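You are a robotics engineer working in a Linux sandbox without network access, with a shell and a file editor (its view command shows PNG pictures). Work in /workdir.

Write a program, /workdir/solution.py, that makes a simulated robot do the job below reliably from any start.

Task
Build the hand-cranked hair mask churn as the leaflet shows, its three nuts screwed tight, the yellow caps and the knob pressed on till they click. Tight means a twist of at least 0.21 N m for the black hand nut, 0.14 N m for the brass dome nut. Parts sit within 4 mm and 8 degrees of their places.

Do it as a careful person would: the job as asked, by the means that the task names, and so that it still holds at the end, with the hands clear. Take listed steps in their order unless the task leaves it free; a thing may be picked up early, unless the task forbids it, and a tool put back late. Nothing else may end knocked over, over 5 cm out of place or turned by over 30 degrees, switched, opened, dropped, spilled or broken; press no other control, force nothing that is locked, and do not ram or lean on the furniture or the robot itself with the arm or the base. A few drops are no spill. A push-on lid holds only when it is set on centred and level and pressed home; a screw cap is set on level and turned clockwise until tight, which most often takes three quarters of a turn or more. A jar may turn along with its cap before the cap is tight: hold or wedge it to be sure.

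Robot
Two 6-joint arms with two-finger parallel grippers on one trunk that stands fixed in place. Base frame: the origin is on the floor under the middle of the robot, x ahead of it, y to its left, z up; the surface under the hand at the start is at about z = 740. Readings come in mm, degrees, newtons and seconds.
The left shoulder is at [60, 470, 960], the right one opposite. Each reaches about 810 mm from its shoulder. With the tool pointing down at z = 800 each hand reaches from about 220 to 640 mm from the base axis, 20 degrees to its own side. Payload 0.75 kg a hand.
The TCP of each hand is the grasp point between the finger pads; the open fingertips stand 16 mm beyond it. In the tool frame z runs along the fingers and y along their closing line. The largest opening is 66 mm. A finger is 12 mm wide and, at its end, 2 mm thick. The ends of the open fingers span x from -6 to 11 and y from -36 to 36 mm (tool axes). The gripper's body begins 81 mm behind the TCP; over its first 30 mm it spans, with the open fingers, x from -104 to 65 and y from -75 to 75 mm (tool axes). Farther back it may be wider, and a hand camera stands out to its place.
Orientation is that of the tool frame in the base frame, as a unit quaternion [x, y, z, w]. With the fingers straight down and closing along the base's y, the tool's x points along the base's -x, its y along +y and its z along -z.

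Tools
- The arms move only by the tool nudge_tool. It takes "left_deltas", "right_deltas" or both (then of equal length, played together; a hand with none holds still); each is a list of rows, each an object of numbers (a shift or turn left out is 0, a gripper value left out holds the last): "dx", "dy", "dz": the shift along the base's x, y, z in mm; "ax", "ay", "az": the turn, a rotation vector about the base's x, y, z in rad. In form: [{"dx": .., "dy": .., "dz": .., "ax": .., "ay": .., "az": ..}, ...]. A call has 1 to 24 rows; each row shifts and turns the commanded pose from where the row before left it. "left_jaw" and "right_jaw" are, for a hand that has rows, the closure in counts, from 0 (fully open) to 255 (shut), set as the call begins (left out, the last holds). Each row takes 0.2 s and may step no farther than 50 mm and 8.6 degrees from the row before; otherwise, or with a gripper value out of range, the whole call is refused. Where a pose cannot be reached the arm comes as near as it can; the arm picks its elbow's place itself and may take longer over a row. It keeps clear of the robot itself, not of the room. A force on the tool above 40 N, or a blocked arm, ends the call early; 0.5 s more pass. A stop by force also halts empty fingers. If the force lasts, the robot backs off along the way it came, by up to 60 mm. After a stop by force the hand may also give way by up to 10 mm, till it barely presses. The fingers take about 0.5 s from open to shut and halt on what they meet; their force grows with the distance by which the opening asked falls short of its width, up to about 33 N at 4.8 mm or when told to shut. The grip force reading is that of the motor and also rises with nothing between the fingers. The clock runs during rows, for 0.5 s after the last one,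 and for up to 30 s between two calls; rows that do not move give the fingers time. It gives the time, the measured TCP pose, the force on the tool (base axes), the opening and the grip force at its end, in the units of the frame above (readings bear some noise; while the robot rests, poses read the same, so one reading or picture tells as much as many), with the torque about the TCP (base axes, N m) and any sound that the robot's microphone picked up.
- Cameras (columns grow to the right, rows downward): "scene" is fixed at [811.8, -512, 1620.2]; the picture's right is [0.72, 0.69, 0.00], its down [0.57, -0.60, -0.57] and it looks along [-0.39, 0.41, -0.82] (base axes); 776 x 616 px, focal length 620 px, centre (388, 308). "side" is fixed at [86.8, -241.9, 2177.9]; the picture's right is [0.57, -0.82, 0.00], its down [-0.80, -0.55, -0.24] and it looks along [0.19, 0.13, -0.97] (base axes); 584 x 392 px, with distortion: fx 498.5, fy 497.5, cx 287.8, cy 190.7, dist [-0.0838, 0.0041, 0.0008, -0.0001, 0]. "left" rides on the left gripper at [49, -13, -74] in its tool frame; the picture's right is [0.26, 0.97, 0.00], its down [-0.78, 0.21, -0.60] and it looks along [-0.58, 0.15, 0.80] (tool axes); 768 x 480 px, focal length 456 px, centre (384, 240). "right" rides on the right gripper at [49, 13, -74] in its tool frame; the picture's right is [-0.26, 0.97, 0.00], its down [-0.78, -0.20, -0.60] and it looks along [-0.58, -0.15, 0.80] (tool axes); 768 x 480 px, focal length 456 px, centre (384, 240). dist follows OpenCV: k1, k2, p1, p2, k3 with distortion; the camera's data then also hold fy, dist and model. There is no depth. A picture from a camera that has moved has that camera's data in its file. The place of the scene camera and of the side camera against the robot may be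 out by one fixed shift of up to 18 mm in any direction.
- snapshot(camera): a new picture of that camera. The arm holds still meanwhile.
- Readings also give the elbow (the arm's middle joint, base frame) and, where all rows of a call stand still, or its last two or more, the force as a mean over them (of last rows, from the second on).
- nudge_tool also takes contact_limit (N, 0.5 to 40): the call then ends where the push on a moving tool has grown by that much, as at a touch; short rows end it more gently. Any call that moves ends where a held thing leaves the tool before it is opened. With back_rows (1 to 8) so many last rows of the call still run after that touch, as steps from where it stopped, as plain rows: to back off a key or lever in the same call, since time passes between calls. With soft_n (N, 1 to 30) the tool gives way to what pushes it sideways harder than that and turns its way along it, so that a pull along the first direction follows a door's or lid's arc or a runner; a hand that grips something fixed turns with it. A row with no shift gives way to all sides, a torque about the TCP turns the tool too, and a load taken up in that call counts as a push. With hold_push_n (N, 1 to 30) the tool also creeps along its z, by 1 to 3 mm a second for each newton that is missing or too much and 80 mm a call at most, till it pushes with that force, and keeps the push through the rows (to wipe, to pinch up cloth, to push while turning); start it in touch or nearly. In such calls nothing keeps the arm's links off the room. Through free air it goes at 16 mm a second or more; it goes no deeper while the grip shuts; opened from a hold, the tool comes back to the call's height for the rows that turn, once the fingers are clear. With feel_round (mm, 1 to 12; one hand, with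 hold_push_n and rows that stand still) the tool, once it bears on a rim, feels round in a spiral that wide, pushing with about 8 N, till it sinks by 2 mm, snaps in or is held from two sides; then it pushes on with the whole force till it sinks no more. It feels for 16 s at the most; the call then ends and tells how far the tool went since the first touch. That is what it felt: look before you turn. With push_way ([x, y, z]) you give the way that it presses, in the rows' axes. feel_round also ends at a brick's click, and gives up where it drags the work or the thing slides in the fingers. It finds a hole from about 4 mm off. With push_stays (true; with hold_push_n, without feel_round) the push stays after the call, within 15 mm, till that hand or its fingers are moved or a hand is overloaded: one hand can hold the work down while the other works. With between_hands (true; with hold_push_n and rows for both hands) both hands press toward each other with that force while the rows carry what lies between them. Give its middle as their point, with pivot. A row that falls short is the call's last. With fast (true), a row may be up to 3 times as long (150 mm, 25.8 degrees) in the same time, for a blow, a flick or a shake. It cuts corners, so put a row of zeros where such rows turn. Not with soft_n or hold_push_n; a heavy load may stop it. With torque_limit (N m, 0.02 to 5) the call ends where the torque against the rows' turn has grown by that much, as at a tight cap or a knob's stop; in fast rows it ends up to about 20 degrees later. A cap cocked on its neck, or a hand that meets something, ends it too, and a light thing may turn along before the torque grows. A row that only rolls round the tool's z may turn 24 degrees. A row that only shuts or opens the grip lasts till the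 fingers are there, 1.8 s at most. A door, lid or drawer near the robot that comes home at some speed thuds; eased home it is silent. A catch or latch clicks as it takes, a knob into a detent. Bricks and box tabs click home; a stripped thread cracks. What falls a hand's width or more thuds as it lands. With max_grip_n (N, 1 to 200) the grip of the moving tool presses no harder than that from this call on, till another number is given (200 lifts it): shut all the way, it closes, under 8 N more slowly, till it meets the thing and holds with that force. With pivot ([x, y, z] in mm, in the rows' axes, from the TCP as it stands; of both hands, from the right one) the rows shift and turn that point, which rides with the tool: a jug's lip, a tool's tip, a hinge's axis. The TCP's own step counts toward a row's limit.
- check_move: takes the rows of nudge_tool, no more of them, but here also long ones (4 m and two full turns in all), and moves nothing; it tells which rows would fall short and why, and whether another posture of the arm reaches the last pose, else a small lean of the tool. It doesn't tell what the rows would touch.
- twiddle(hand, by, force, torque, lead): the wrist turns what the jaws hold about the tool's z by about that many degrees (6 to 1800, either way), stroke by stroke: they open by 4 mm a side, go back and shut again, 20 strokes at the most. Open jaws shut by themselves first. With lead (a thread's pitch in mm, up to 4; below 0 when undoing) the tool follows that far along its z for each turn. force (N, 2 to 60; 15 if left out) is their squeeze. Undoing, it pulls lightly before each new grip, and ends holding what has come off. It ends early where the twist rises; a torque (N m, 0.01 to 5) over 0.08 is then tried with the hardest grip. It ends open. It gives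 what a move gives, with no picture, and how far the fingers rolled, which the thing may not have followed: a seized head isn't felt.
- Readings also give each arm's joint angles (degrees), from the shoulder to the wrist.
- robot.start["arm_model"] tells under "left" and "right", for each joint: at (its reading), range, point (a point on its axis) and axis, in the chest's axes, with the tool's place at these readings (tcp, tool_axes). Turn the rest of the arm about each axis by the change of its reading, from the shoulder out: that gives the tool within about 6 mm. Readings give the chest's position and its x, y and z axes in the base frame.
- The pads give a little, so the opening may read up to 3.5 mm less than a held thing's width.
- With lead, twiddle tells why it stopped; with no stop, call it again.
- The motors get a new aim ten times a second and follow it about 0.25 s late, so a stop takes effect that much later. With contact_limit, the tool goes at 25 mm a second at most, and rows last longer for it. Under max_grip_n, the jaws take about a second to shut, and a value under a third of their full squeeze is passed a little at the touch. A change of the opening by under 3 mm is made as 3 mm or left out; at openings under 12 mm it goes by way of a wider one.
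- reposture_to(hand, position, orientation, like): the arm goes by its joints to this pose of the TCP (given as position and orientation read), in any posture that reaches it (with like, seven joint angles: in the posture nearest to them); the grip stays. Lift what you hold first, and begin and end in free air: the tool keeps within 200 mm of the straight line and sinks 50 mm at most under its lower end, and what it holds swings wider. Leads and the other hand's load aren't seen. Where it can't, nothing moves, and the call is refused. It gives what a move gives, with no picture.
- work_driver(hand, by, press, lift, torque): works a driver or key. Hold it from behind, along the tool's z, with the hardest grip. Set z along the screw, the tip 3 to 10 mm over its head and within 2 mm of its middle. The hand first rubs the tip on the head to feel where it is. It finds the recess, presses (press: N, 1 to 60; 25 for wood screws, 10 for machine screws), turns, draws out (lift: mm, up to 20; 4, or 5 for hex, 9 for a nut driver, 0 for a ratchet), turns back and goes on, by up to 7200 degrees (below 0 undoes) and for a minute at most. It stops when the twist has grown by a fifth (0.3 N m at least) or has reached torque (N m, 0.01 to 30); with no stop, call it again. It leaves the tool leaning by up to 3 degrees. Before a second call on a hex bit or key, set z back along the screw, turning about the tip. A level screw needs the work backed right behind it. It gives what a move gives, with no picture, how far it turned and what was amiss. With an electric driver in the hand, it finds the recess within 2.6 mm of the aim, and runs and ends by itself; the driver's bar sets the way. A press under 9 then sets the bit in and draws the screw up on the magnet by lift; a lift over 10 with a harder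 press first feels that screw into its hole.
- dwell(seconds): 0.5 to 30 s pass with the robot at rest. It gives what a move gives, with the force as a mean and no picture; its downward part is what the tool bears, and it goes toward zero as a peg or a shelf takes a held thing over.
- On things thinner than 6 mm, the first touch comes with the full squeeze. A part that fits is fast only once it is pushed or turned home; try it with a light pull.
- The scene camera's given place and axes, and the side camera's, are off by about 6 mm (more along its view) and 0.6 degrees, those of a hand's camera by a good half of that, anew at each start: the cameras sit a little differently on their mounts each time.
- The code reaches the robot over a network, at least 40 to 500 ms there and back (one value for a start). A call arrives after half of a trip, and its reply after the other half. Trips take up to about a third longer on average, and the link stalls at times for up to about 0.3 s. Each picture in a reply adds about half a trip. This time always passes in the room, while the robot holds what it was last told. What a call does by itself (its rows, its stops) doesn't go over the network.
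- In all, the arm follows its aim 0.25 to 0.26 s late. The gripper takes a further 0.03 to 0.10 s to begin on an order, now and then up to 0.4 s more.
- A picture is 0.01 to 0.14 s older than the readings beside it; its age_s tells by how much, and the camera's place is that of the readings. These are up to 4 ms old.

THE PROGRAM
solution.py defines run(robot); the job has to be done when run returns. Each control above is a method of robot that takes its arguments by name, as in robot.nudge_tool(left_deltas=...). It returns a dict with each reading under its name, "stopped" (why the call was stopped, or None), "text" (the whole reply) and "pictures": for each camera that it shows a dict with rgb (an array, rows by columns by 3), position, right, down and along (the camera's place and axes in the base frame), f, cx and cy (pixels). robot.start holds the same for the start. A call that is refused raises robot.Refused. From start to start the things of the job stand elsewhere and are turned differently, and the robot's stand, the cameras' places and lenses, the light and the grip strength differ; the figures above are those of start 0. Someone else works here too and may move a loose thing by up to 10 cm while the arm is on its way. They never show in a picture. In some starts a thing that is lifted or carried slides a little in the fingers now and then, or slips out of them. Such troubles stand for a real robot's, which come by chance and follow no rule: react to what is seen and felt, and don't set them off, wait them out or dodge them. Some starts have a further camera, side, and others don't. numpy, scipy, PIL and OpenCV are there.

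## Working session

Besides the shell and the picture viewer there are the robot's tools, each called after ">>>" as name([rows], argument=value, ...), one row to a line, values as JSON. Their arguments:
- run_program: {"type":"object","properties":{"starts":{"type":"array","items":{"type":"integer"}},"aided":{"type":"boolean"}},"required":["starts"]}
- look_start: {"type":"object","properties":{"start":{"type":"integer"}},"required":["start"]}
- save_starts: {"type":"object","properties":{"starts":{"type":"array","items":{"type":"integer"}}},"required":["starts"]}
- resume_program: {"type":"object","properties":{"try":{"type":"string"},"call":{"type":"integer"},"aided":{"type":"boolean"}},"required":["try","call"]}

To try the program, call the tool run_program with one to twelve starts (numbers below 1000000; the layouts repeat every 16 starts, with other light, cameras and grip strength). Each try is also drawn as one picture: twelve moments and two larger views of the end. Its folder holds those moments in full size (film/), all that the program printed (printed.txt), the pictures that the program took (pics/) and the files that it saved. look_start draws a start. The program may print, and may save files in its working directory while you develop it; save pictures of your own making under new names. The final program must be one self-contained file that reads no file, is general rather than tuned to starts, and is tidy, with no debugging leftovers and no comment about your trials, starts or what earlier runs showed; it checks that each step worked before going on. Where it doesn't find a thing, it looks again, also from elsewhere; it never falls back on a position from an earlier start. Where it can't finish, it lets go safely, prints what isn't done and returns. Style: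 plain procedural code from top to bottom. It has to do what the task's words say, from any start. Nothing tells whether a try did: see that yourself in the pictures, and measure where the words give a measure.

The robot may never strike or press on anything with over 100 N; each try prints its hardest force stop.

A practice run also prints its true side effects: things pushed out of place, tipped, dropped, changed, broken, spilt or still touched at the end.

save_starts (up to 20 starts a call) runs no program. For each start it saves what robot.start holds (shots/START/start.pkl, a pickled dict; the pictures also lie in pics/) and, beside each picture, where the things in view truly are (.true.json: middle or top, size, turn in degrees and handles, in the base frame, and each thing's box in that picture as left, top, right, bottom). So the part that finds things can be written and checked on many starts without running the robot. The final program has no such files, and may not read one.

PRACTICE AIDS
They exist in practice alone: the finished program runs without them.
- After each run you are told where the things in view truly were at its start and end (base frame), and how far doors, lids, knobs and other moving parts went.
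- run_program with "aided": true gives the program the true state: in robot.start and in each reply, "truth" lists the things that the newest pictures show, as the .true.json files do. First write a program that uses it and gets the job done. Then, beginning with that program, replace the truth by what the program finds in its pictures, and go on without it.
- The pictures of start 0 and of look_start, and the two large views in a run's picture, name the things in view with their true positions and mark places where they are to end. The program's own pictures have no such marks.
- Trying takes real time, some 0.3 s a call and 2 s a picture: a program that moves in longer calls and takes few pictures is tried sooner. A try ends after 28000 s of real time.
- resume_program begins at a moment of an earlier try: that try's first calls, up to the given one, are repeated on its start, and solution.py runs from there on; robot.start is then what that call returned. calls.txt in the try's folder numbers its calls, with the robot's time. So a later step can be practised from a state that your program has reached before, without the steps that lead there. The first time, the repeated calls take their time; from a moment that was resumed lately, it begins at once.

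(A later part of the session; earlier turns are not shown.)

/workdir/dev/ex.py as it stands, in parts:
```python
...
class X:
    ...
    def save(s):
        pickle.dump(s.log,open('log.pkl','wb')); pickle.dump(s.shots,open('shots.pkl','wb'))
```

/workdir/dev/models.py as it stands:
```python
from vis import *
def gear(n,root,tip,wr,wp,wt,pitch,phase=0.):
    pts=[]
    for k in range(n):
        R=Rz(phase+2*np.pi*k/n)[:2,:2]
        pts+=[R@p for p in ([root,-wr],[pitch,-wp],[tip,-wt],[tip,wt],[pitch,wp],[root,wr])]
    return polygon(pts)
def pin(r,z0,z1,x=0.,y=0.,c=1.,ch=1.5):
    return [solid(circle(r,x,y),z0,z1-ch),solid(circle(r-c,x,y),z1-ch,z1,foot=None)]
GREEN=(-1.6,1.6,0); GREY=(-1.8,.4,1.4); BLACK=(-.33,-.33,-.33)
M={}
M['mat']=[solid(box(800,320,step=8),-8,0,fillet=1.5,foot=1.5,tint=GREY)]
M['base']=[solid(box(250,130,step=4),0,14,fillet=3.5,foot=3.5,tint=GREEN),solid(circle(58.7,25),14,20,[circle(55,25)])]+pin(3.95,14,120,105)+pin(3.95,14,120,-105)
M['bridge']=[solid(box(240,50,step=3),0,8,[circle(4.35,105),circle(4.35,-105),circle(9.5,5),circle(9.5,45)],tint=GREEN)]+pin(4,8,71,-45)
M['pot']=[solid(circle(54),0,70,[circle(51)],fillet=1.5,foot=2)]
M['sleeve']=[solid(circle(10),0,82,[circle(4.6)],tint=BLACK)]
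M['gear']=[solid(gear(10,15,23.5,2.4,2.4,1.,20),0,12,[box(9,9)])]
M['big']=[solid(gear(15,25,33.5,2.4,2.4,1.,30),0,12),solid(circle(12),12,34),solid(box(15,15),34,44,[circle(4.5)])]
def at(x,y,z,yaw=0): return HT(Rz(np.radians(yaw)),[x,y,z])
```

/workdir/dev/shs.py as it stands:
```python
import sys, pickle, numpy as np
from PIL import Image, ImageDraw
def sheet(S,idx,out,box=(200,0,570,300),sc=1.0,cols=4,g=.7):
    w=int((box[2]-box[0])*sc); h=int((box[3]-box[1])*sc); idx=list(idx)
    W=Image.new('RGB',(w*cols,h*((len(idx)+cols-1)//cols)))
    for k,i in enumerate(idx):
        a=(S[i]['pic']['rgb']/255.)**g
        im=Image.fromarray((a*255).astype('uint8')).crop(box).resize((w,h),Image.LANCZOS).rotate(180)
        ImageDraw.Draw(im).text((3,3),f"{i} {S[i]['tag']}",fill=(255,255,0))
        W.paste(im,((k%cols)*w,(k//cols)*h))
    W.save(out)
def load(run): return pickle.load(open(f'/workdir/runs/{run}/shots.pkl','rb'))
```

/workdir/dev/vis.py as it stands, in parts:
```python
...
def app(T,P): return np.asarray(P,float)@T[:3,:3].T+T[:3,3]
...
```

```bash
mkdir -p /workdir/src && cd /workdir/src && cat > s1_geometry.py <<'E'
"""Builds the hand-cranked hair mask churn with two arms and their hand cameras.

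Lengths are in mm, angles in radians unless a name says degrees. A pose is a 4x4 matrix. A part's frame has its origin in the
middle of its underside and z up; the frame of the base, whose x runs towards the ring, is also that of the whole churn.
"""
import cv2
import numpy as np
from scipy.spatial.transform import Rotation

DEG = np.pi / 180
UP = np.array([0., 0., 1.])
robot = None


class Trouble(Exception):
    """A step did not work out."""


# ---------------------------------------------------------------- geometry

def rot_x(a):
    c, s = np.cos(a), np.sin(a)
    return np.array([[1, 0, 0], [0, c, -s], [0, s, c]])


def rot_y(a):
    c, s = np.cos(a), np.sin(a)
    return np.array([[c, 0, s], [0, 1, 0], [-s, 0, c]])


def rot_z(a):
    c, s = np.cos(a), np.sin(a)
    return np.array([[c, -s, 0], [s, c, 0], [0, 0, 1]])


def turn(vector):
    return cv2.Rodrigues(np.array(vector, float))[0]


def turn_vector(R):
    return Rotation.from_matrix(R).as_rotvec()


def pose(R, p):
    T = np.eye(4)
    T[:3, :3], T[:3, 3] = R, p
    return T


def at(x, y, z, yaw=0.):
    return pose(rot_z(yaw), [x, y, z])


def inverse(T):
    return pose(T[:3, :3].T, -T[:3, :3].T @ T[:3, 3])


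def apply(T, points):
    return np.asarray(points, float) @ T[:3, :3].T + T[:3, 3]


def shifted(T, shift):
    return pose(T[:3, :3], T[:3, 3] + shift)


def twist(x, about):
    """The motion that shifts by x[:3] and turns by x[3:] about a point."""
    R = turn(x[3:])
    return pose(R, about + x[:3] - R @ about)


def untwist(motion, about):
    return np.r_[apply(motion, about) - about, turn_vector(motion[:3, :3])]


def norm(v):
    return np.linalg.norm(v, axis=-1)


def unit(v):
    return v / np.maximum(norm(v), 1e-9)[..., None]


def wrap(a, period=2 * np.pi):
    return (a + period / 2) % period - period / 2


def heading(T):
    return np.arctan2(T[1, 0] - T[0, 1], T[0, 0] + T[1, 1])


def lean(T):
    return np.arccos(np.clip(T[2, 2], -1, 1))
E
cat > s2_shapes.py <<'E'
# ---------------------------------------------------------------- shapes

def circle(r, x=0., y=0.):
    a = np.linspace(0, 2 * np.pi, int(np.clip(6 * r, 24, 120)), endpoint=False)
    n = np.c_[np.cos(a), np.sin(a)]
    return dict(p=n * r + [x, y], n=n, centre=np.array([x, y]), r=r)


def polygon(corners, step=1.):
    corners = np.array(corners, float)
    p, n = [], []
    for a, b in zip(corners, np.roll(corners, -1, 0)):
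        k = max(1, round(norm(b - a) / step))
        p.append(a + (np.arange(k)[:, None] + .5) / k * (b - a))
        n.append(np.tile(unit(b - a)[::-1] * [1, -1], (k, 1)))
    return dict(p=np.vstack(p), n=np.vstack(n), corners=corners)


def box(length, width, x=0., y=0., step=1., yaw=0.):
    corners = np.array([[-1, -1], [1, -1], [1, 1], [-1, 1]]) * [length / 2, width / 2]
    return polygon(corners @ rot_z(-yaw)[:2, :2] + [x, y], step)


def lobed(r, depth, lobes):
    a = np.arange(6 * lobes) * np.pi / 3 / lobes
    return polygon(np.c_[np.cos(a), np.sin(a)] * (r + depth * np.cos(lobes * a))[:, None], 3)


def toothed(teeth, flank):
    """The outline of a gear with a tooth on its x axis; flank lists radius and half width from root to tip."""
    tooth = np.vstack([np.array(flank) * [1, -1], flank[::-1]])
    return polygon(np.vstack([tooth @ rot_z(-2 * np.pi * k / teeth)[:2, :2] for k in range(teeth)]), 2)


def solid(outline, z0, z1, holes=(), top=0., foot=0., colour=None):
    """An upright prism; top and foot round its edges off (None: that edge is not looked for)."""
    s = dict(outline=outline, z0=z0, z1=z1, holes=holes, top=top, foot=foot, colour=colour)
    if any('corners' in o for o in (outline, *holes)):
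        low = outline['p'].min(0) - 3
        size = outline['p'].max(0) + 3 - low
        scale = min(6., 900 / size.max())
        mask = np.zeros((size * scale).astype(int)[::-1] + 1, np.uint8)
        for o in (outline, *holes):
            cv2.fillPoly(mask, [np.int32((o.get('corners', o['p']) - low) * scale * 16)], int(o is outline), shift=4)
        s.update(mask=cv2.erode(mask, np.ones((5, 5))), low=low, scale=scale)
    return s


def pin(r, z0, z1, x=0., chamfer=1.5):
    return [solid(circle(r, x), z0, z1 - chamfer, colour='steel'),
            solid(circle(r - chamfer, x), z1 - chamfer, z1, foot=None, colour='steel')]


def wire_loop(yaw, reach, z0, z1, r):
    ends = [((6, z0), (reach - 3, z0)), ((reach, z0 + 3), (reach, z1 - 3)), ((6, z1), (reach - 3, z1))]
    return [dict(rod=[rot_z(yaw) @ [x, 0, z] for x, z in pair], r=r) for pair in ends]
E
cat > s3_pictures.py <<'E'
# ---------------------------------------------------------------- fitting shapes to pictures

def hidden(shape, P, eye):
    """Which of the points P the shape hides from the eye (all in the shape's frame)."""
    D = eye - P
    D[np.abs(D) < 1e-9] = 1e-9
    out = np.zeros(len(P), bool)
    for s in shape:
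        if 'rod' in s:
            continue
        ta = (s['z0'] + .15 + .7 * (s['foot'] or 0) - P[:, 2]) / D[:, 2]
        tb = (s['z1'] - .15 - .7 * (s['top'] or 0) - P[:, 2]) / D[:, 2]
        ta, tb = np.maximum(np.minimum(ta, tb), 0), np.minimum(np.maximum(ta, tb), 1)
        i = np.flatnonzero((tb > ta) & ~out)
        if not len(i):
            continue
        A, B = P[i, :2] + ta[i, None] * D[i, :2], P[i, :2] + tb[i, None] * D[i, :2]
        if 'mask' in s:
            Q = A[:, None] + np.linspace(0, 1, 11)[:, None] * (B - A)[:, None]
            Q = np.clip((Q - s['low']) * s['scale'] + .5, 0, np.array(s['mask'].shape[::-1]) - 1).astype(int)
            out[i] = s['mask'][Q[..., 1], Q[..., 0]].any(1)
        else:
            A, B = A - s['outline']['centre'], B - s['outline']['centre']
            E = B - A
            t = np.clip(-(A * E).sum(1) / ((E * E).sum(1) + 1e-9), 0, 1)
            hit = norm(A + t[:, None] * E) < s['outline']['r'] - .15 - .3 * (s['top'] or 0)
            for hole in s['holes']:
                hit &= np.maximum(norm(A), norm(B)) > hole['r'] + .15
            out[i] = hit
    return out


def line_edge(a, b, outward):
    k = int(np.clip(norm(b - a) / 1.2, 1, 36))
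    return np.c_[a + (np.arange(k)[:, None] + .5) / k * (b - a), np.tile(np.r_[unit(b - a), outward, 1], (k, 1))]


def rim_edge(outline, z, up, rounding, eye, side=1):
    """Edge points round the top (up = 1) or the underside (up = -1) of an outline, or of a hole (side = -1)."""
    p, n = outline['p'], outline['n'] * side
    rise = (eye[2] - z) * up
    a = np.arctan2(((p - eye[:2]) * n).sum(1) * np.sign(rise), abs(rise))
    zero = np.zeros(len(p))
    rows = np.c_[p - n * rounding * (1 - np.cos(a))[:, None], z - up * rounding * (1 - np.sin(a)),
                 -n[:, 1], n[:, 0], zero, n * np.cos(a)[:, None], up * np.sin(a), a > 0]
    return rows[a > 0] if rounding else rows


def edges(shape, eye):
    """The edges seen from the eye, in rows: point, tangent, direction out of the material, is it a contour, solid's number."""
    found = []
    for number, s in enumerate(shape):
        rows = []
        if 'rod' in s:
            a, b = s['rod']
            side = unit(np.cross(b - a, eye - a)) * s['r']
            rows = [line_edge(a + d, b + d, d) for d in (side, -side)]
        else:
            o = s['outline']
            for z, up, rounding in ((s['z1'], 1, s['top']), (s['z0'], -1, s['foot'])):
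                if rounding is not None:
                    rows.append(rim_edge(o, z, up, rounding, eye))
                rows += [rim_edge(hole, z, up, 0, eye, -1) for hole in s['holes']]
            low, high = s['z0'] + (s['foot'] or 0), s['z1'] - (s['top'] or 0)
            if high - low > 2.5 and 'r' in o and norm(eye[:2] - o['centre']) > o['r']:
                d = eye[:2] - o['centre']
                for a in np.arctan2(d[1], d[0]) + np.array([-1, 1]) * np.arccos(o['r'] / norm(d)):
                    n = np.array([np.cos(a), np.sin(a), 0])
                    p = np.r_[o['centre'], 0] + o['r'] * n
                    rows.append(line_edge(p + low * UP, p + high * UP, n))
            elif high - low > 2.5 and len(o.get('corners', ())) == 4 and not s['top']:
                rows += [line_edge(np.r_[c, low], np.r_[c, high], np.r_[c, 0]) for c in o['corners']]
        rows = np.vstack(rows)
        found.append(np.c_[rows, np.full(len(rows), number)])
    found = np.vstack(found)
    return found[~hidden(shape, found[:, :3], eye)]


def project(view, points):
    Y = (points - view['T'][:3, 3]) @ view['T'][:3, :3]
    return Y[..., :2] / np.maximum(Y[..., 2:], 1) * view['f'] + view['centre']


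def ray(view, pixel):
    d = (np.asarray(pixel) - view['centre']) / view['f']
    return np.concatenate([d, np.ones_like(d[..., :1])], -1) @ view['T'][:3, :3].T


def on_level(view, pixel, z):
    d, eye = ray(view, pixel), view['T'][:3, 3]
    return eye + d * (z - eye[2]) / np.minimum(d[..., 2:], -1e-3)


def in_picture(view, uv):
    height, width = view['free'].shape
    ok = (uv[:, 0] > 4) & (uv[:, 0] < width - 5) & (uv[:, 1] > 4) & (uv[:, 1] < height - 5)
    ok[ok] = view['free'][uv[ok, 1].astype(int), uv[ok, 0].astype(int)]
    return ok


def outline(view, shape, T, others=()):
    """The edge points of a shape at pose T that show in a view, with their pixels and outward normals in the picture."""
    eye = view['T'][:3, 3]
    E = edges(shape, apply(inverse(T), eye))
    W = apply(T, E[:, :3])
    uv = project(view, W)
    ok = in_picture(view, uv) & ((W - eye) @ view['T'][:3, 2] > 20)
    for other, U in others:
        back = inverse(U)
        ok[ok] = ~hidden(other, apply(back, W[ok]), apply(back, eye))
    E, W, uv = E[ok], W[ok], uv[ok]
    n = unit(project(view, W + .1 * E[:, 3:6] @ T[:3, :3].T) - uv)[:, ::-1] * [1, -1]
    n[((project(view, W + .1 * E[:, 6:9] @ T[:3, :3].T) - uv) * n).sum(1) < 0] *= -1
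    return dict(points=W, uv=uv, n=n, contour=E[:, 9] > 0, solid=E[:, 10].astype(int))


def profiles(image, uv, n, span):
    """The colours along each normal, from -span to span pixels."""
    Q = uv[:, None] + np.arange(-span, span + 1.)[:, None] * n[:, None]
    total = 0
    for side in (-1.5, 0, 1.5):
        R = (Q + side * (n[:, ::-1] * [1, -1])[:, None]).astype(np.float32)
        total = total + cv2.remap(image, R[..., 0], R[..., 1], cv2.INTER_LINEAR, borderMode=cv2.BORDER_REPLICATE)
    return total / 3


def seek(view, line, reach):
    """For each edge point, the offset along its normal to the likeliest edge in the picture, and that edge's strength."""
    span = int(2 * reach) + 3
    colours = profiles(view['image'], line['uv'], line['n'], span)
    step = (colours[:, 2:] - colours[:, :-2]) / (2 * colours.mean(1, keepdims=True) + 16)
    grey = step.mean(2, keepdims=True)
    g = np.sqrt(grey[..., 0] ** 2 + 5 * ((step - grey) ** 2).sum(2))
    offsets = np.arange(2 - span, span - 1)
    middle = g[:, 1:-1]
    peak = (middle >= g[:, 2:]) & (middle > g[:, :-2])
    k = np.argmax(peak * middle ** 2 / (middle ** 2 + .06 ** 2) * np.exp(-.5 * (offsets / reach) ** 2), 1)
    i = np.arange(len(k))
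    a, b, c = g[i, k], g[i, k + 1], g[i, k + 2]
    return offsets[k] + np.clip((a - c) / np.minimum(2 * (a - 2 * b + c), -1e-6), -.5, .5), peak[i, k] * b * b / (b * b + .03 ** 2)


def edge_maps(view):
    """How clearly the picture has an edge at each pixel, for eight directions of its normal."""
    if 'maps' not in view:
        mix = np.float32([[1 / 3, 1 / 3, 1 / 3], [1.6, -1.6, 0], [.9, .9, -1.8]])
        image = cv2.transform(np.log(view['image'] + 8), mix)
        gx, gy = (cv2.Sobel(image, cv2.CV_32F, dx, 1 - dx, scale=1 / 8) for dx in (1, 0))
        xx, xy, yy = (gx * gx).sum(2), (gx * gy).sum(2), (gy * gy).sum(2)
        maps = [np.maximum(np.cos(a) * (xx - yy) + 2 * np.sin(a) * xy, 0) / (xx + yy + .03 ** 2) for a in np.arange(8) * np.pi / 4]
        view['maps'] = np.array([cv2.GaussianBlur(np.float32(m), (0, 0), 1.2) * view['free'] for m in maps])
    return view['maps']


def slide(view, line, reach):
    """The shift in the picture, up to reach pixels, that best lays an outline on edges, and how well it does."""
    maps = edge_maps(view)
    pick = slice(None, None, len(line['uv']) // 250 + 1)
    uv, n = np.round(line['uv'][pick]).astype(int), line['n'][pick]
    k = np.round(np.arctan2(n[:, 1], n[:, 0]) * 8 / np.pi).astype(int) % 8
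    shifts = 2 * np.arange(-(int(reach) // 2), int(reach) // 2 + 1)
    u = np.clip(uv[:, :1] + shifts, 0, maps.shape[2] - 1)
    v = np.clip(uv[:, 1:] + shifts, 0, maps.shape[1] - 1)
    score = maps[k[:, None, None], v[:, :, None], u[:, None, :]].mean(0)
    j, i = np.unravel_index(score.argmax(), score.shape)
    return np.array([shifts[i], shifts[j]], float), score[j, i]


def sensitivity(view, line, about):
    """How far each edge point moves along its normal for a twist about a point."""
    R, n = view['T'][:3, :3], line['n']
    Y = (line['points'] - view['T'][:3, 3]) @ R
    pull = (np.c_[n, -(n * Y[:, :2]).sum(1) / Y[:, 2]] * view['f'] / Y[:, 2:]) @ R.T
    return np.c_[pull, np.cross(line['points'] - about, pull)]


def fit(views, items, about, spread, others=(), start=np.eye(4), reaches=(4, 3, 2, 1.5, 1.2)):
    """Moves a rigid group of (shape, pose) items onto the edges in the views.

    spread holds the uncertainty of the items' poses as a twist about a point. Gives the motion, the share of the edge points
    that lie on an edge, their number, and the information on the twist.
    """
    prior = np.diag(np.asarray(spread, float) ** -2) if np.ndim(spread) == 1 else spread
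    motion, share, count, information = start, 0., 0, np.zeros((6, 6))
    for reach in reaches:
        moved = [(shape, motion @ T) for shape, T in items]
        centre = apply(motion, about)
        rows = []
        for view in views:
            for i, (shape, T) in enumerate(moved):
                line = outline(view, shape, T, [*moved[:i], *moved[i + 1:], *others])
                if len(line['uv']):
                    rows.append(np.c_[sensitivity(view, line, centre), np.transpose(seek(view, line, reach)), line['contour']])
        if not rows:
            return motion, 0., 0, information
        rows = np.vstack(rows)
        A, offset, strength, contour = rows[:, :6], rows[:, 6], rows[:, 7], rows[:, 8]
        so_far, x = untwist(motion, about), np.zeros(6)
        for _ in range(5):
            weight = strength * (1 + contour) / (1 + ((offset - A @ x) / (.5 * reach)) ** 2) ** 2 / (2 * reach ** 2)
            information = A.T @ (A * weight[:, None])
            x = np.linalg.solve(information + prior, A.T @ (weight * offset) - prior @ so_far)
        motion = twist(x, centre) @ motion
        share = np.average(strength * np.exp(-.5 * (offset - A @ x) ** 2), weights=1 + contour)
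        count = len(rows)
    return motion, share, count, information
E
cat > s4_arms.py <<'E'
# ---------------------------------------------------------------- arms

SIDE = {'left': 1, 'right': -1}
SHOULDER = {hand: np.array([60, 470. * side, 960]) for hand, side in SIDE.items()}
UPPER_ARM, FOREARM, HAND = np.array([59.55, 0, 300]), 300., 199.8
DOWN = np.diag([-1., 1, -1])
STICK = np.array([.18, .42, .25, .2, .25, .12]) * DEG
MOUNT = {hand: pose(rot_z(165.1 * DEG * side) @ rot_y(36.6 * DEG) @ rot_z(-90 * DEG), [48.7, -12.8 * side, -74.4])
         for hand, side in SIDE.items()}
FINGER = np.array([[8.4, 0, 15.4], [8.3, 1.5, 15.8], [-1.35, -.15, 15], [-.8, 1.5, 14],
                   [18.3, 6.5, -38], [19.5, 25.3, -38.7], [-19.5, 4.9, -35.9], [-13, 19, -41]])
KNUCKLE = np.array([[x, y, z] for x, z in ((19, -38), (28.5, -49), (31.5, -60), (-24, -45), (-24, -75), (20, -72)) for y in (5, 34)])
arms = {}


def chain(hand, q):
    """The tool's pose for joint angles q, with a point on each joint's axis and the axes."""
    waist = rot_z(q[0])
    upper = waist @ rot_y(q[1])
    fore = upper @ rot_y(q[2])
    rolled = fore @ rot_z(q[3])
    tool = rolled @ rot_y(q[4]) @ rot_z(q[5])
    elbow = SHOULDER[hand] + upper @ UPPER_ARM
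    wrist = elbow + fore[:, 2] * FOREARM
    return (pose(tool, wrist + tool[:, 2] * HAND), np.array([SHOULDER[hand], SHOULDER[hand], elbow, wrist, wrist, wrist]),
            np.array([UP, waist[:, 1], waist[:, 1], fore[:, 2], rolled[:, 1], tool[:, 2]]))


def tool_at(hand, q):
    return chain(hand, q)[0]


def joints_for(hand, T):
    """The joint angles that put the tool at T, or with the arm stretched out towards it."""
    w = T[:3, 3] - T[:3, 2] * HAND - SHOULDER[hand]
    upper, crook = norm(UPPER_ARM), np.arctan2(UPPER_ARM[0], UPPER_ARM[2])
    bend = np.arccos(np.clip((w @ w - upper ** 2 - FOREARM ** 2) / (2 * upper * FOREARM), -1, 1))
    waist = np.arctan2(w[1], w[0])
    lift = np.arctan2(norm(w[:2]), w[2]) - np.arctan2(FOREARM * np.sin(bend), upper + FOREARM * np.cos(bend)) - crook
    M = (rot_z(waist) @ rot_y(lift + bend + crook)).T @ T[:3, :3]
    return np.array([waist, lift, bend + crook, np.arctan2(M[1, 2], M[0, 2]), lean(M), np.arctan2(M[2, 1], -M[2, 0])])


def sag_terms(hand, q):
    """How each joint's true angle depends on the arm's error figures: six offsets and four yields under the arm's weight."""
    T, points, axes = chain(hand, q)
    masses = ((.8, (points[1] + points[2]) / 2, 2), (.75, (points[2] + points[3]) / 2, 3), (.9, points[3] + 90 * T[:3, 2], 6))
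    torque = sum(-.00981 * mass * np.cross(axes, centre - points)[:, 2] * (np.arange(6) < last) for mass, centre, last in masses)
    return np.c_[np.eye(6), np.diag(torque)[:, 1:5]]


def true_joints(hand, read):
    return read + sag_terms(hand, read) @ arms[hand]['errors']


def read_joints(hand, true):
    return true - sag_terms(hand, true - sag_terms(hand, true) @ arms[hand]['errors']) @ arms[hand]['errors']


def note_reading(hand, T):
    arm = arms[hand]
    arm['read'] = joints_for(hand, T)
    arm['q'] = true_joints(hand, arm['read'])
    arm['T'] = tool_at(hand, arm['q'])


def note(reply):
    """Takes the readings of a reply in."""
    for hand, arm in arms.items():
        note_reading(hand, pose(Rotation.from_quat(reply[hand + '_orientation']).as_matrix(), reply[hand + '_position']))
        arm['width'] = reply[hand + '_width']
        arm['force'] = np.array(reply[hand + '_contact_force'])
    return reply


def row(step):
    return dict(zip(('dx', 'dy', 'dz', 'ax', 'ay', 'az'), map(float, step)))


def send(hand, rows, jaw=None, **options):
    """Plays rows on one arm, up to a stop."""
    if jaw is not None:
        options[hand + '_jaw'] = int(np.clip(round(255 * (1 - jaw / 66)), 0, 255))
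    for first in range(0, len(rows), 24):
        reply = note(robot.nudge_tool(**{hand + '_deltas': rows[first:first + 24]}, **options))
        if reply['stopped']:
            arms[hand]['slack'][:] = 0
            break
    return reply


def follow(hand, path, pace=30., rest=0, **options):
    """Leads the arm through a list of joint angles, each joint's aim ahead by what its friction takes."""
    arm = arms[hand]
    q, slack = arm['read'], arm['slack']
    aim, rows = tool_at(hand, q + STICK * slack), []
    for goal in path:
        goal = read_joints(hand, goal)
        travel = norm(tool_at(hand, goal)[:3, 3] - tool_at(hand, q)[:3, 3])
        count = int(max(travel / pace, np.abs((goal - q) * [1, 1, 1, 1, 1, .7]).sum() / (7.5 * DEG))) + 1
        for step in [(goal - q) / count] * count:
            q = q + step
            slack[:] = np.clip(slack + step / (.1 * DEG), -1, 1)
            T = tool_at(hand, q + STICK * slack)
            move = np.r_[T[:3, 3] - aim[:3, 3], turn_vector(T[:3, :3] @ aim[:3, :3].T)]
            pieces = int(max(norm(move[:3]) / 48, norm(move[3:]) / (8.4 * DEG))) + 1
            rows += [row(move / pieces)] * pieces
            aim = T
    return send(hand, rows + [row([0])] * rest, **options)


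def straight(hand, start, end, step=25.):
    """Joint angles along the straight way between two poses."""
    move = untwist(end @ inverse(start), start[:3, 3])
    count = int(max(norm(move[:3]) / step, norm(move[3:]) / (7 * DEG))) + 1
    return [joints_for(hand, twist(move * k / count, start[:3, 3]) @ start) for k in range(1, count + 1)]


def go(hand, T, **options):
    return follow(hand, straight(hand, arms[hand]['T'], T), **options)


def settle(hand, T, within=.6, point=np.zeros(3), tries=5):
    """Corrects the arm till a point of the tool is where pose T has it, sideways; height and turn count for less."""
    for _ in range(tries):
        miss = untwist(T @ inverse(arms[hand]['T']), apply(arms[hand]['T'], point))
        if norm(miss * [1, 1, .4, 40, 40, 40]) < within:
            break
        go(hand, T)


def finger_corners(corners, width):
    return [(corners + [0, width / 2, 0]) * [1, side, 1] for side in (-1, 1)]


def look(hand):
    """A picture from a hand's camera, with the camera's pose and the pixels that the fingers leave free."""
    picture = robot.snapshot(camera=hand)['pictures'][hand]
    u, _, vt = np.linalg.svd(np.transpose([picture['right'], picture['down'], picture['along']]))
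    note_reading(hand, pose(u @ vt, picture['position']) @ inverse(MOUNT[hand]))
    return make_view(hand, picture)


def make_view(hand, picture):
    arm = arms[hand]
    view = dict(image=cv2.GaussianBlur(np.float32(picture['rgb']), (0, 0), .8), f=picture['f'], hand=hand, read=arm['read'],
                centre=np.array([picture['cx'] - .5, picture['cy'] - .5]), tool=arm['T'], T=arm['T'] @ arm['mount'])
    covered = np.zeros(view['image'].shape[:2], np.uint8)
    for corners in finger_corners(FINGER, arm['width']) + finger_corners(KNUCKLE, arm['width']):
        cv2.fillConvexPoly(covered, cv2.convexHull(np.int32(project(view, apply(arm['T'], corners)))), 1)
    view['free'] = cv2.dilate(covered, np.ones((9, 9))) == 0
    return view


def measure_mount(hand, views):
    """Finds where the camera sits on the hand from the outlines of the open fingers."""
    image = np.max([view['image'] for view in views], 0)
    view = dict(image=image, f=views[0]['f'], centre=views[0]['centre'], T=MOUNT[hand], free=np.ones(image.shape[:2], bool))
    spread, t = np.array([2.5, 2.5, 2.5, .005, .005, .005]), np.linspace(.03, .97, 24)[:, None]
    for reach in (14, 10, 7, 5, 3, 2, 1.5, 1.5):
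        parts = []
        for corners in finger_corners(FINGER, 66):
            uv = project(view, corners)
            hull = cv2.convexHull(np.float32(uv), returnPoints=False)[:, 0]
            for a, b in zip(hull, np.roll(hull, -1)):
                if min(a, b) < 4:
                    points = (corners[a] + t * (corners[b] - corners[a]))[::1 if norm(uv[b] - uv[a]) > 20 else 8]
                    parts.append(np.c_[points, np.tile(unit(uv[b] - uv[a])[::-1] * [1, -1], (len(points), 1))])
        parts = np.vstack(parts)
        parts = parts[in_picture(view, project(view, parts[:, :3])) & (parts[:, 2] > -22)]
        line = dict(points=parts[:, :3], uv=project(view, parts[:, :3]), n=parts[:, 3:])
        span = int(2 * reach) + 2
        grey = profiles(image, line['uv'], line['n'], span).mean(2)
        rise = np.maximum(grey[:, 2:] - grey[:, :-2], 0) ** 3 / (grey[:, :-2] + 8) + 1e-9
        offset = rise @ np.arange(1 - span, span) / rise.sum(1)
        eye = view['T'][:3, 3]
        A, so_far, x = -sensitivity(view, line, eye), untwist(view['T'] @ inverse(MOUNT[hand]), MOUNT[hand][:3, 3]), np.zeros(6)
        for _ in range(5):
            weight = 1 / (1 + ((offset - A @ x) / (.5 * reach)) ** 2)
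            x = np.linalg.solve(A.T @ (A * weight[:, None]) + np.diag(spread ** -2), A.T @ (weight * offset) - so_far / spread ** 2)
        view['T'] = twist(x, eye) @ view['T']
    arms[hand]['mount'] = view['T']
    return np.median(np.abs(offset - A @ x))


def start_arms():
    for hand in SIDE:
        arms[hand] = dict(errors=np.zeros(10), mount=MOUNT[hand], slack=np.zeros(6), held=None)
    note(robot.start)
E
cat > /workdir/build.py <<'E'
# usage: build.py [experiment file]  -> solution.py ; always writes dev/churn.py (library only)
import sys,glob
src='\n\n'.join(open(f).read() for f in sorted(glob.glob('/workdir/src/s*.py')))
open('/workdir/dev/churn.py','w').write(src)
if len(sys.argv)>1:
    extra=''.join('\n\n'+open(f).read() for f in sys.argv[1:] if f!='final')
    open('/workdir/solution.py','w').write(src+extra)
E
```

```text
(no output)
```

```bash
cd /workdir; export OMP_NUM_THREADS=1; python3 - <<'E'
import sys; sys.path.insert(0,'dev')
from shs import *
from models import *
S=load('007_start16'); ims=[]
for s in S[15:18]:
    v=make_view(s['pic']); T=pose(s['r'],'right'); im=((s['pic']['rgb']/255.)**.45*255).astype('u1').copy()
    def bx(x0,x1,y0,y1,z0,z1,c):
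        P=np.array([[x,y,z] for x in (x0,x1) for y in (y0,y1) for z in (z0,z1)]); uv=project(v,app(T,P)).astype(int)
        for i in range(8):
            for b in (1,2,4):
                if i&b==0: cv2.line(im,tuple(uv[i]),tuple(uv[i|b]),c,1)
    bx(-22,22,-75,75,-125,-81,(255,0,255)); bx(-104,-60,-23,23,-140,-90,(0,255,255)); bx(38,65,-3,29,-100,-70,(255,255,0)); bx(-1,8,-13,13,0,16,(255,0,0))
    ims.append(im[:,130:640])
Image.fromarray(np.hstack(ims)).save('/tmp/a.png')
E
```

```text
(no output)
```

View /tmp/a.png

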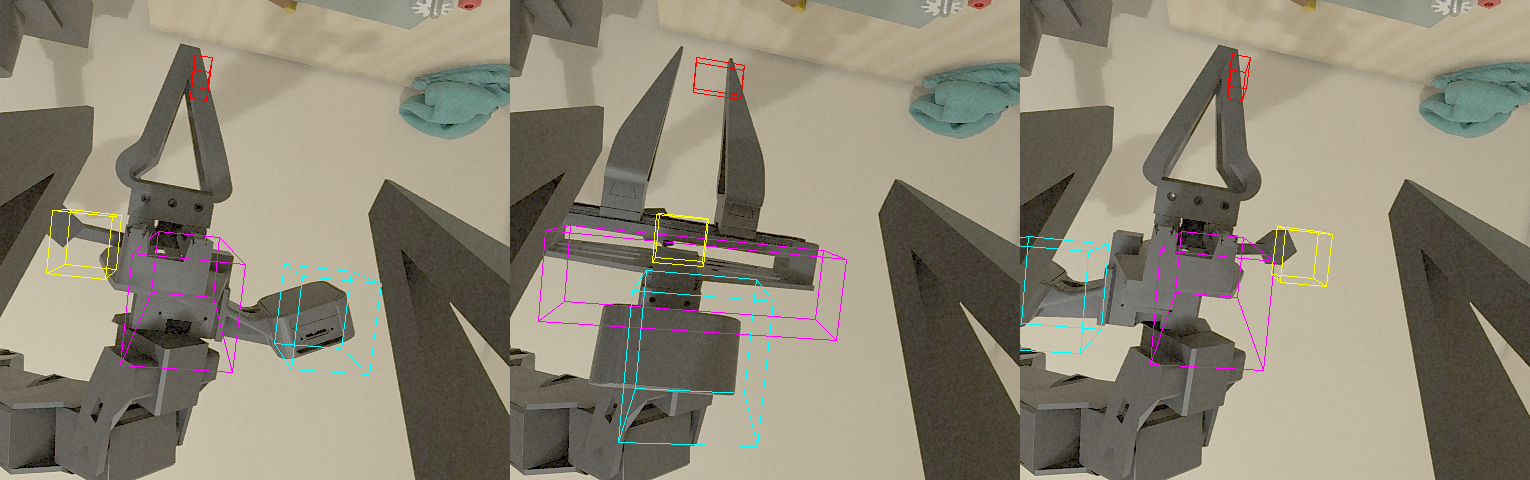

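```bash
cd /workdir; cat > dev/hook.py <<'E'
import pickle as _pickle
LOG = []
TAG = ['']
_make_view = make_view
def make_view(hand, picture):
    v = _make_view(hand, picture)
    a = arms[hand]
    LOG.append(dict(hand=hand, read=a['read'].copy(), width=a['width'], tag=TAG[0], errors=a['errors'].copy(), mount=a['mount'].copy(), slack=a['slack'].copy()))
    _pickle.dump(LOG, open('looks.pkl', 'wb'))
    return v
E
cat > dev/x10.py <<'E'
def tool_frame(hand, point, yaw, tilt):
    out = unit(np.r_[point[:2] - SHOULDER[hand][:2], 0])
    return turn(np.cross(out, UP) * tilt) @ rot_z(yaw) @ DOWN

def reachable(hand, T, reach=578):
    q = joints_for(hand, T) / DEG
    return (norm(T[:3, 3] - T[:3, 2] * HAND - SHOULDER[hand]) < reach and q[1] < 67 and q[2] < 150 and abs(q[3]) < 110 and 18 < q[4] < 120 and abs(q[5]) < 168)

def sighting(hand, point, R, distance):
    along = R @ MOUNT[hand][:3, :3] @ unit(np.array([0, -.2, 1]))
    return pose(R, point - along * distance - R @ MOUNT[hand][:3, 3])

LOW = np.array([[0,0,16],[-104,28,-84],[-104,-28,-84],[66,0,-70],[0,75,-81],[0,-75,-81]])
def jgo(hand, T):
    q0, q1 = arms[hand]['q'], joints_for(hand, T)
    low = min(apply(tool_at(hand, q0 + (q1 - q0) * t), LOW)[:, 2].min() for t in np.linspace(0, 1, 15))
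    path = [q1]
    if low < 885:
        path = [joints_for(hand, shifted(arms[hand]['T'], UP * (890 - low))), joints_for(hand, shifted(T, UP * (890 - low))), q1]
    r = follow(hand, path, pace=40, rest=1)
    if r['stopped'] or 'reach' in r['text']: print(TAG, r['stopped'], r['text'][:200])

def run(r):
    global robot
    robot = r
    start_arms()
    base = np.array([t for t in r.start['truth'] if t['name'] == 'churn base'][0]['centre']) * [1, 1, 0] + [0, 0, 762]
    park = {h: pose(DOWN, [300, 400 * SIDE[h], 1040]) for h in SIDE}
    for h in ('right', 'left'): jgo(h, park[h])
    rng = np.random.default_rng(1)
    for h in ('right', 'left'):
        TAG[0] = 'survey'; views = []
        for x, y in ((330, 430), (330, 270), (330, 100), (450, 20), (560, 120), (560, 280), (560, 440), (440, 360)):
            p = np.array([x, y * SIDE[h], 748.])
            for tilt in np.arange(0, 50, 5) * DEG:
                T = sighting(h, p, tool_frame(h, p, -SIDE[h] * (15 if y > 200 else 40) * DEG, tilt), 320)
                if reachable(h, T): break
            jgo(h, T); views.append(look(h))
        print(h, measure_mount(h, views), untwist(inverse(MOUNT[h]) @ arms[h]['mount'], np.zeros(3)).round(3))
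        arms[h]['mount'] = MOUNT[h]
        TAG[0] = 'cal'; todo = []
        while len(todo) < 20:
            p = base + np.r_[rng.uniform(-30, 30, 2), 0]
            R = turn(np.r_[rng.normal(0, .15, 2), 0]) @ tool_frame(h, p, rng.uniform(-np.pi, np.pi), rng.uniform(0, .7))
            T = sighting(h, p, R, rng.uniform(220, 340))
            if reachable(h, T) and apply(T, LOW)[:, 2].min() > 895 and apply(T, LOW)[:, 0].max() < 660: todo.append(T)
        errs = []
        for T in sorted(todo, key=lambda T: joints_for(h, T)[5]):
            jgo(h, T); e = [norm(arms[h]['T'][:3, 3] - T[:3, 3])]
            if len(errs) < 6:
                for k in range(4):
                    go(h, T); e.append(norm(arms[h]['T'][:3, 3] - T[:3, 3]))
                print(np.round(e, 1), untwist(T @ inverse(arms[h]['T']), T[:3, 3])[3:].round(3))
            errs.append(e); look(h)
        TAG[0] = ''; jgo(h, park[h])
E
python3 build.py dev/hook.py dev/x10.py
```

```text
(no output)
```

>>> run_program(starts=[1,3], aided=true)

```text
start 1: the program ran to its end; ended at 249 s after 169 calls; force stops 0; side effects: none; picture: runs/008_start1/film.png
truly, at the start (base frame, mm): churn base middle [493.0, 10.0, 808.0], turned -90.0 degrees; enamel pot middle [550.0, 232.0, 783.0], turned -90.0 degrees; pivot bar middle [435.0, 402.0, 768.0], turned -178.0 degrees; wire paddle middle [447.0, 187.0, 800.0], turned -49.0 degrees; black sleeve middle [408.0, 360.0, 789.0], turned -90.0 degrees; brass bush middle [369.0, 225.0, 755.0], turned 34.0 degrees; small gear middle [587.0, -359.0, 754.0], turned 159.0 degrees; wire paddle middle [615.0, 427.0, 792.0], turned -40.0 degrees; black sleeve middle [343.0, 360.0, 789.0], turned -90.0 degrees; brass bush middle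 [417.0, 298.0, 755.0], turned 119.0 degrees; small gear middle [457.0, -399.0, 752.0], turned -47.0 degrees; green bridge middle [353.0, 10.0, 791.0], turned -90.0 degrees; steel collar middle [484.0, -195.0, 752.0], turned 77.0 degrees; big gear middle [583.0, -204.0, 770.0], turned 151.0 degrees; crank arm middle [403.0, -195.0, 761.0], turned -90.0 degrees; yellow shaft cap middle [324.0, -403.0, 749.0], turned -4.0 degrees
truly, at the end (base frame, mm): churn base middle [493.0, 10.0, 808.0], turned -90.0 degrees; enamel pot middle [550.0, 232.0, 783.0], turned -90.0 degrees; pivot bar middle [435.0, 402.0, 768.0], turned -178.0 degrees; wire paddle middle [447.0, 187.0, 800.0], turned -49.0 degrees; black sleeve middle [408.0, 360.0, 789.0], turned -90.0 degrees; brass bush middle [369.0, 225.0, 755.0], turned 34.0 degrees; small gear middle [587.0, -359.0, 754.0], turned 159.0 degrees; wire paddle middle [615.0, 427.0, 792.0], turned -40.0 degrees; black sleeve middle [343.0, 360.0, 789.0], turned -90.0 degrees; brass bush middle [417.0, 298.0, 755.0], turned 119.0 degrees; small gear middle [457.0, -399.0, 752.0], turned -47.0 degrees; green bridge middle [353.0, 10.0, 791.0], turned -90.0 degrees; steel collar middle [484.0, -195.0, 752.0], turned 77.0 degrees; big gear middle [583.0, -204.0, 770.0], turned 151.0 degrees; crank arm middle [403.0, -195.0, 761.0], turned -90.0 degrees; yellow shaft cap middle [324.0, -403.0, 749.0], turned -4.0 degrees
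right 0.05522509495496499 [-1.092 -0.099  0.266 -0.006 -0.002  0.007]
[7.8 6.6 1.2 2.6 2.1] [ 0.003  0.002 -0.007]
[4.9 0.9 2.4 1.8 1.5] [-0.007 -0.006  0.004]
[1.9 1.1 1.3 2.1 3. ] [ 0.    -0.004 -0.003]
[5.6 3.2 2.3 0.7 2.4] [ 0.005 -0.002 -0.004]
[1.4 2.8 2.1 3.2 3.9] [ 0.009 -0.011  0.001]
[5.2 2.1 1.5 0.9 1.8] [ 0.006 -0.004 -0.003]
left 0.07785534833051772 [-1.909e+00  1.655e+00  2.103e+00 -4.000e-03  4.000e-03 -1.000e-03]
[5.3 8.  0.6 1.1 1.2] [ 0.003  0.006 -0.   ]
[3.  0.9 1.2 1.8 2.6] [-0.001  0.005 -0.   ]
[3.2 2.  2.5 5.1 3.5] [-0.002  0.     0.001]
[3.5 1.5 1.  0.8 2.3] [0.009 0.001 0.   ]
[2.3 1.9 2.3 1.2 2.3] [ 0.005  0.002 -0.001]
[8.  1.3 0.6 1.1 0.5] [ 0.003 -0.     0.004]

start 3: the program ran to its end; ended at 265 s after 171 calls; force stops 0; side effects: none; picture: runs/008_start3/film.png
truly, at the start (base frame, mm): churn base middle [566.0, 24.0, 808.0], turned 115.0 degrees; enamel pot middle [600.0, 232.0, 783.0], turned -90.0 degrees; pivot bar middle [650.0, 381.0, 768.0], turned 118.0 degrees; wire paddle middle [462.0, 207.0, 800.0], turned 33.0 degrees; black sleeve middle [458.0, 360.0, 789.0], turned -90.0 degrees; brass bush middle [338.0, 192.0, 748.0], turned 150.0 degrees; small gear middle [618.0, -414.0, 746.0], turned 62.0 degrees; wire paddle middle [567.0, 339.0, 800.0], turned -25.0 degrees; black sleeve middle [393.0, 360.0, 789.0], turned -90.0 degrees; brass bush middle [533.0, 403.0, 755.0], turned -167.0 degrees; small gear middle [449.0, -267.0, 754.0], turned -80.0 degrees; green bridge middle [403.0, 10.0, 791.0], turned -90.0 degrees; steel collar middle [380.0, -141.0, 752.0], turned -11.0 degrees; big gear middle [632.0, -226.0, 770.0], turned -132.0 degrees; crank arm middle [444.0, -191.0,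 761.0], turned 78.0 degrees; yellow shaft cap middle [520.0, -385.0, 755.0], turned -46.0 degrees
truly, at the end (base frame, mm): churn base middle [566.0, 24.0, 808.0], turned 115.0 degrees; enamel pot middle [600.0, 232.0, 783.0], turned -90.0 degrees; pivot bar middle [650.0, 381.0, 768.0], turned 118.0 degrees; wire paddle middle [462.0, 207.0, 800.0], turned 33.0 degrees; black sleeve middle [458.0, 360.0, 789.0], turned -90.0 degrees; brass bush middle [338.0, 192.0, 748.0], turned 150.0 degrees; small gear middle [618.0, -414.0, 746.0], turned 62.0 degrees; wire paddle middle [567.0, 339.0, 800.0], turned -25.0 degrees; black sleeve middle [393.0, 360.0, 789.0], turned -90.0 degrees; brass bush middle [533.0, 403.0, 755.0], turned -167.0 degrees; small gear middle [449.0, -267.0, 754.0], turned -80.0 degrees; green bridge middle [403.0, 10.0, 791.0], turned -90.0 degrees; steel collar middle [380.0, -141.0, 752.0], turned -11.0 degrees; big gear middle [632.0, -226.0, 770.0], turned -132.0 degrees; crank arm middle [444.0, -191.0, 761.0], turned 78.0 degrees; yellow shaft cap middle [520.0, -385.0, 755.0], turned -46.0 degrees
right 0.0655656447416561 [ 3.11   0.891  1.179 -0.006  0.     0.005]
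[7.9 4.3 2.6 1.5 0.3] [-0.     0.006 -0.004]
[6.9 2.3 1.1 2.5 1.4] [ 0.003 -0.001  0.001]
[7.4 1.4 0.8 1.6 4.6] [-0.     0.006  0.008]
[3.3 1.5 1.8 0.7 1.8] [-0.    -0.002 -0.003]
[2.4 0.6 1.9 6.4 3.7] [ 0.001 -0.008 -0.002]
[6.  1.8 1.8 2.1 2.9] [-0.004  0.005  0.005]
left 0.1216722022001145 [-4.002e+00 -4.166e+00  4.739e+00 -4.000e-03  5.000e-03 -4.000e-03]
[ 9.2 10.9  0.5  0.9  1.2] [ 0.002 -0.002  0.003]
[7.  0.9 2.6 1.7 2.5] [0.002 0.002 0.003]
[2.2 0.7 3.3 4.9 0.5] [-0.001  0.001  0.   ]
[3.6 4.5 1.7 1.6 2.4] [ 0.    -0.002 -0.003]
[6.7 5.  1.9 0.5 1.3] [-0.001  0.004  0.004]
[7.  1.  1.4 1.5 2.2] [ 0.006  0.003 -0.006]
```

```bash
cd /workdir; cat > dev/x11.py <<'E'
import pickle
def run(r):
    global robot
    robot = r
    start_arms(); h='right'; L=[]
    follow('left',[joints_for('left',pose(DOWN,[300,400,1040]))])
    cmd=pose(Rotation.from_quat(r.start[h+'_orientation']).as_matrix(),r.start[h+'_position'])
    def to(Ts,tag,rest=0,**kw):
        nonlocal cmd
        rows=[]
        for T in Ts:
            m=untwist(T@inverse(cmd),cmd[:3,3]); n=int(max(norm(m[:3])/40,norm(m[3:])/.13))+1; rows+=[row(m/n)]*n; cmd=T
        rep=send(h,rows+[row([0])]*rest,**kw); L.append((tag,cmd.copy(),pose(Rotation.from_quat(rep[h+'_orientation']).as_matrix(),rep[h+'_position']),rep['clock'],arms[h]['force']))
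    T0=pose(turn(np.cross(unit(np.array([400,450,0.])),UP)*.3)@rot_z(.5)@DOWN,[460,-20,930]); rng=np.random.default_rng(0)
    to([T0],'init',2); q0=joints_for(h,T0); B=np.array([1,-1,1,1,1,1])*1.3*DEG
    for k in range(8): to([tool_at(h,q0+B),tool_at(h,q0+B),T0],'same',1)
    for k in range(14):
        T=shifted(T0,rng.uniform(-1.5,1.5,3)); q=joints_for(h,T); to([tool_at(h,q+B),tool_at(h,q+B),T],'near',1)
    for k in range(10):
        T=shifted(T0,rng.uniform(-1.5,1.5,3)); q=joints_for(h,T); to([tool_at(h,q+B*a) for a in (1,-.8,.6,-.45,.3,-.2,.1,0)],'dither',1)
    for ax in range(3):
        for s in [1]*22+[-1]*26: to([shifted(cmd,np.eye(3)[ax]*.35*s)],'step%d'%ax)
    for k in range(6): to([cmd],'rest',10)
    pickle.dump(L,open('log.pkl','wb'))
E
python3 build.py dev/x11.py
```

```text
(no output)
```

>>> run_program(starts=[1])

```text
start 1: the program ran to its end; ended at 197 s after 184 calls; force stops 0; side effects: none; picture: runs/009_start1/film.png
truly, at the start (base frame, mm): churn base middle [493.0, 10.0, 808.0], turned -90.0 degrees; enamel pot middle [550.0, 232.0, 783.0], turned -90.0 degrees; pivot bar middle [435.0, 402.0, 768.0], turned -178.0 degrees; wire paddle middle [447.0, 187.0, 800.0], turned -49.0 degrees; black sleeve middle [408.0, 360.0, 789.0], turned -90.0 degrees; brass bush middle [369.0, 225.0, 755.0], turned 34.0 degrees; small gear middle [587.0, -359.0, 754.0], turned 159.0 degrees; wire paddle middle [615.0, 427.0, 792.0], turned -40.0 degrees; black sleeve middle [343.0, 360.0, 789.0], turned -90.0 degrees; brass bush middle [417.0, 298.0, 755.0], turned 119.0 degrees; small gear middle [457.0, -399.0, 752.0], turned -47.0 degrees; green bridge middle [353.0, 10.0, 791.0], turned -90.0 degrees; steel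 collar middle [484.0, -195.0, 752.0], turned 77.0 degrees; big gear middle [583.0, -204.0, 770.0], turned 151.0 degrees; crank arm middle [403.0, -195.0, 761.0], turned -90.0 degrees; yellow shaft cap middle [324.0, -403.0, 749.0], turned -4.0 degrees
truly, at the end (base frame, mm): churn base middle [493.0, 10.0, 808.0], turned -90.0 degrees; enamel pot middle [550.0, 232.0, 783.0], turned -90.0 degrees; pivot bar middle [435.0, 402.0, 768.0], turned -178.0 degrees; wire paddle middle [447.0, 187.0, 800.0], turned -49.0 degrees; black sleeve middle [408.0, 360.0, 789.0], turned -90.0 degrees; brass bush middle [369.0, 225.0, 755.0], turned 34.0 degrees; small gear middle [587.0, -359.0, 754.0], turned 159.0 degrees; wire paddle middle [615.0, 427.0, 792.0], turned -40.0 degrees; black sleeve middle [343.0, 360.0, 789.0], turned -90.0 degrees; brass bush middle [417.0, 298.0, 755.0], turned 119.0 degrees; small gear middle [457.0, -399.0, 752.0], turned -47.0 degrees; green bridge middle [353.0, 10.0, 791.0], turned -90.0 degrees; steel collar middle [484.0, -195.0, 752.0], turned 77.0 degrees; big gear middle [583.0, -204.0, 770.0], turned 151.0 degrees; crank arm middle [403.0, -195.0, 761.0], turned -90.0 degrees; black hand nut middle [333.0, -139.0, 756.0], turned 95.0 degrees
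```

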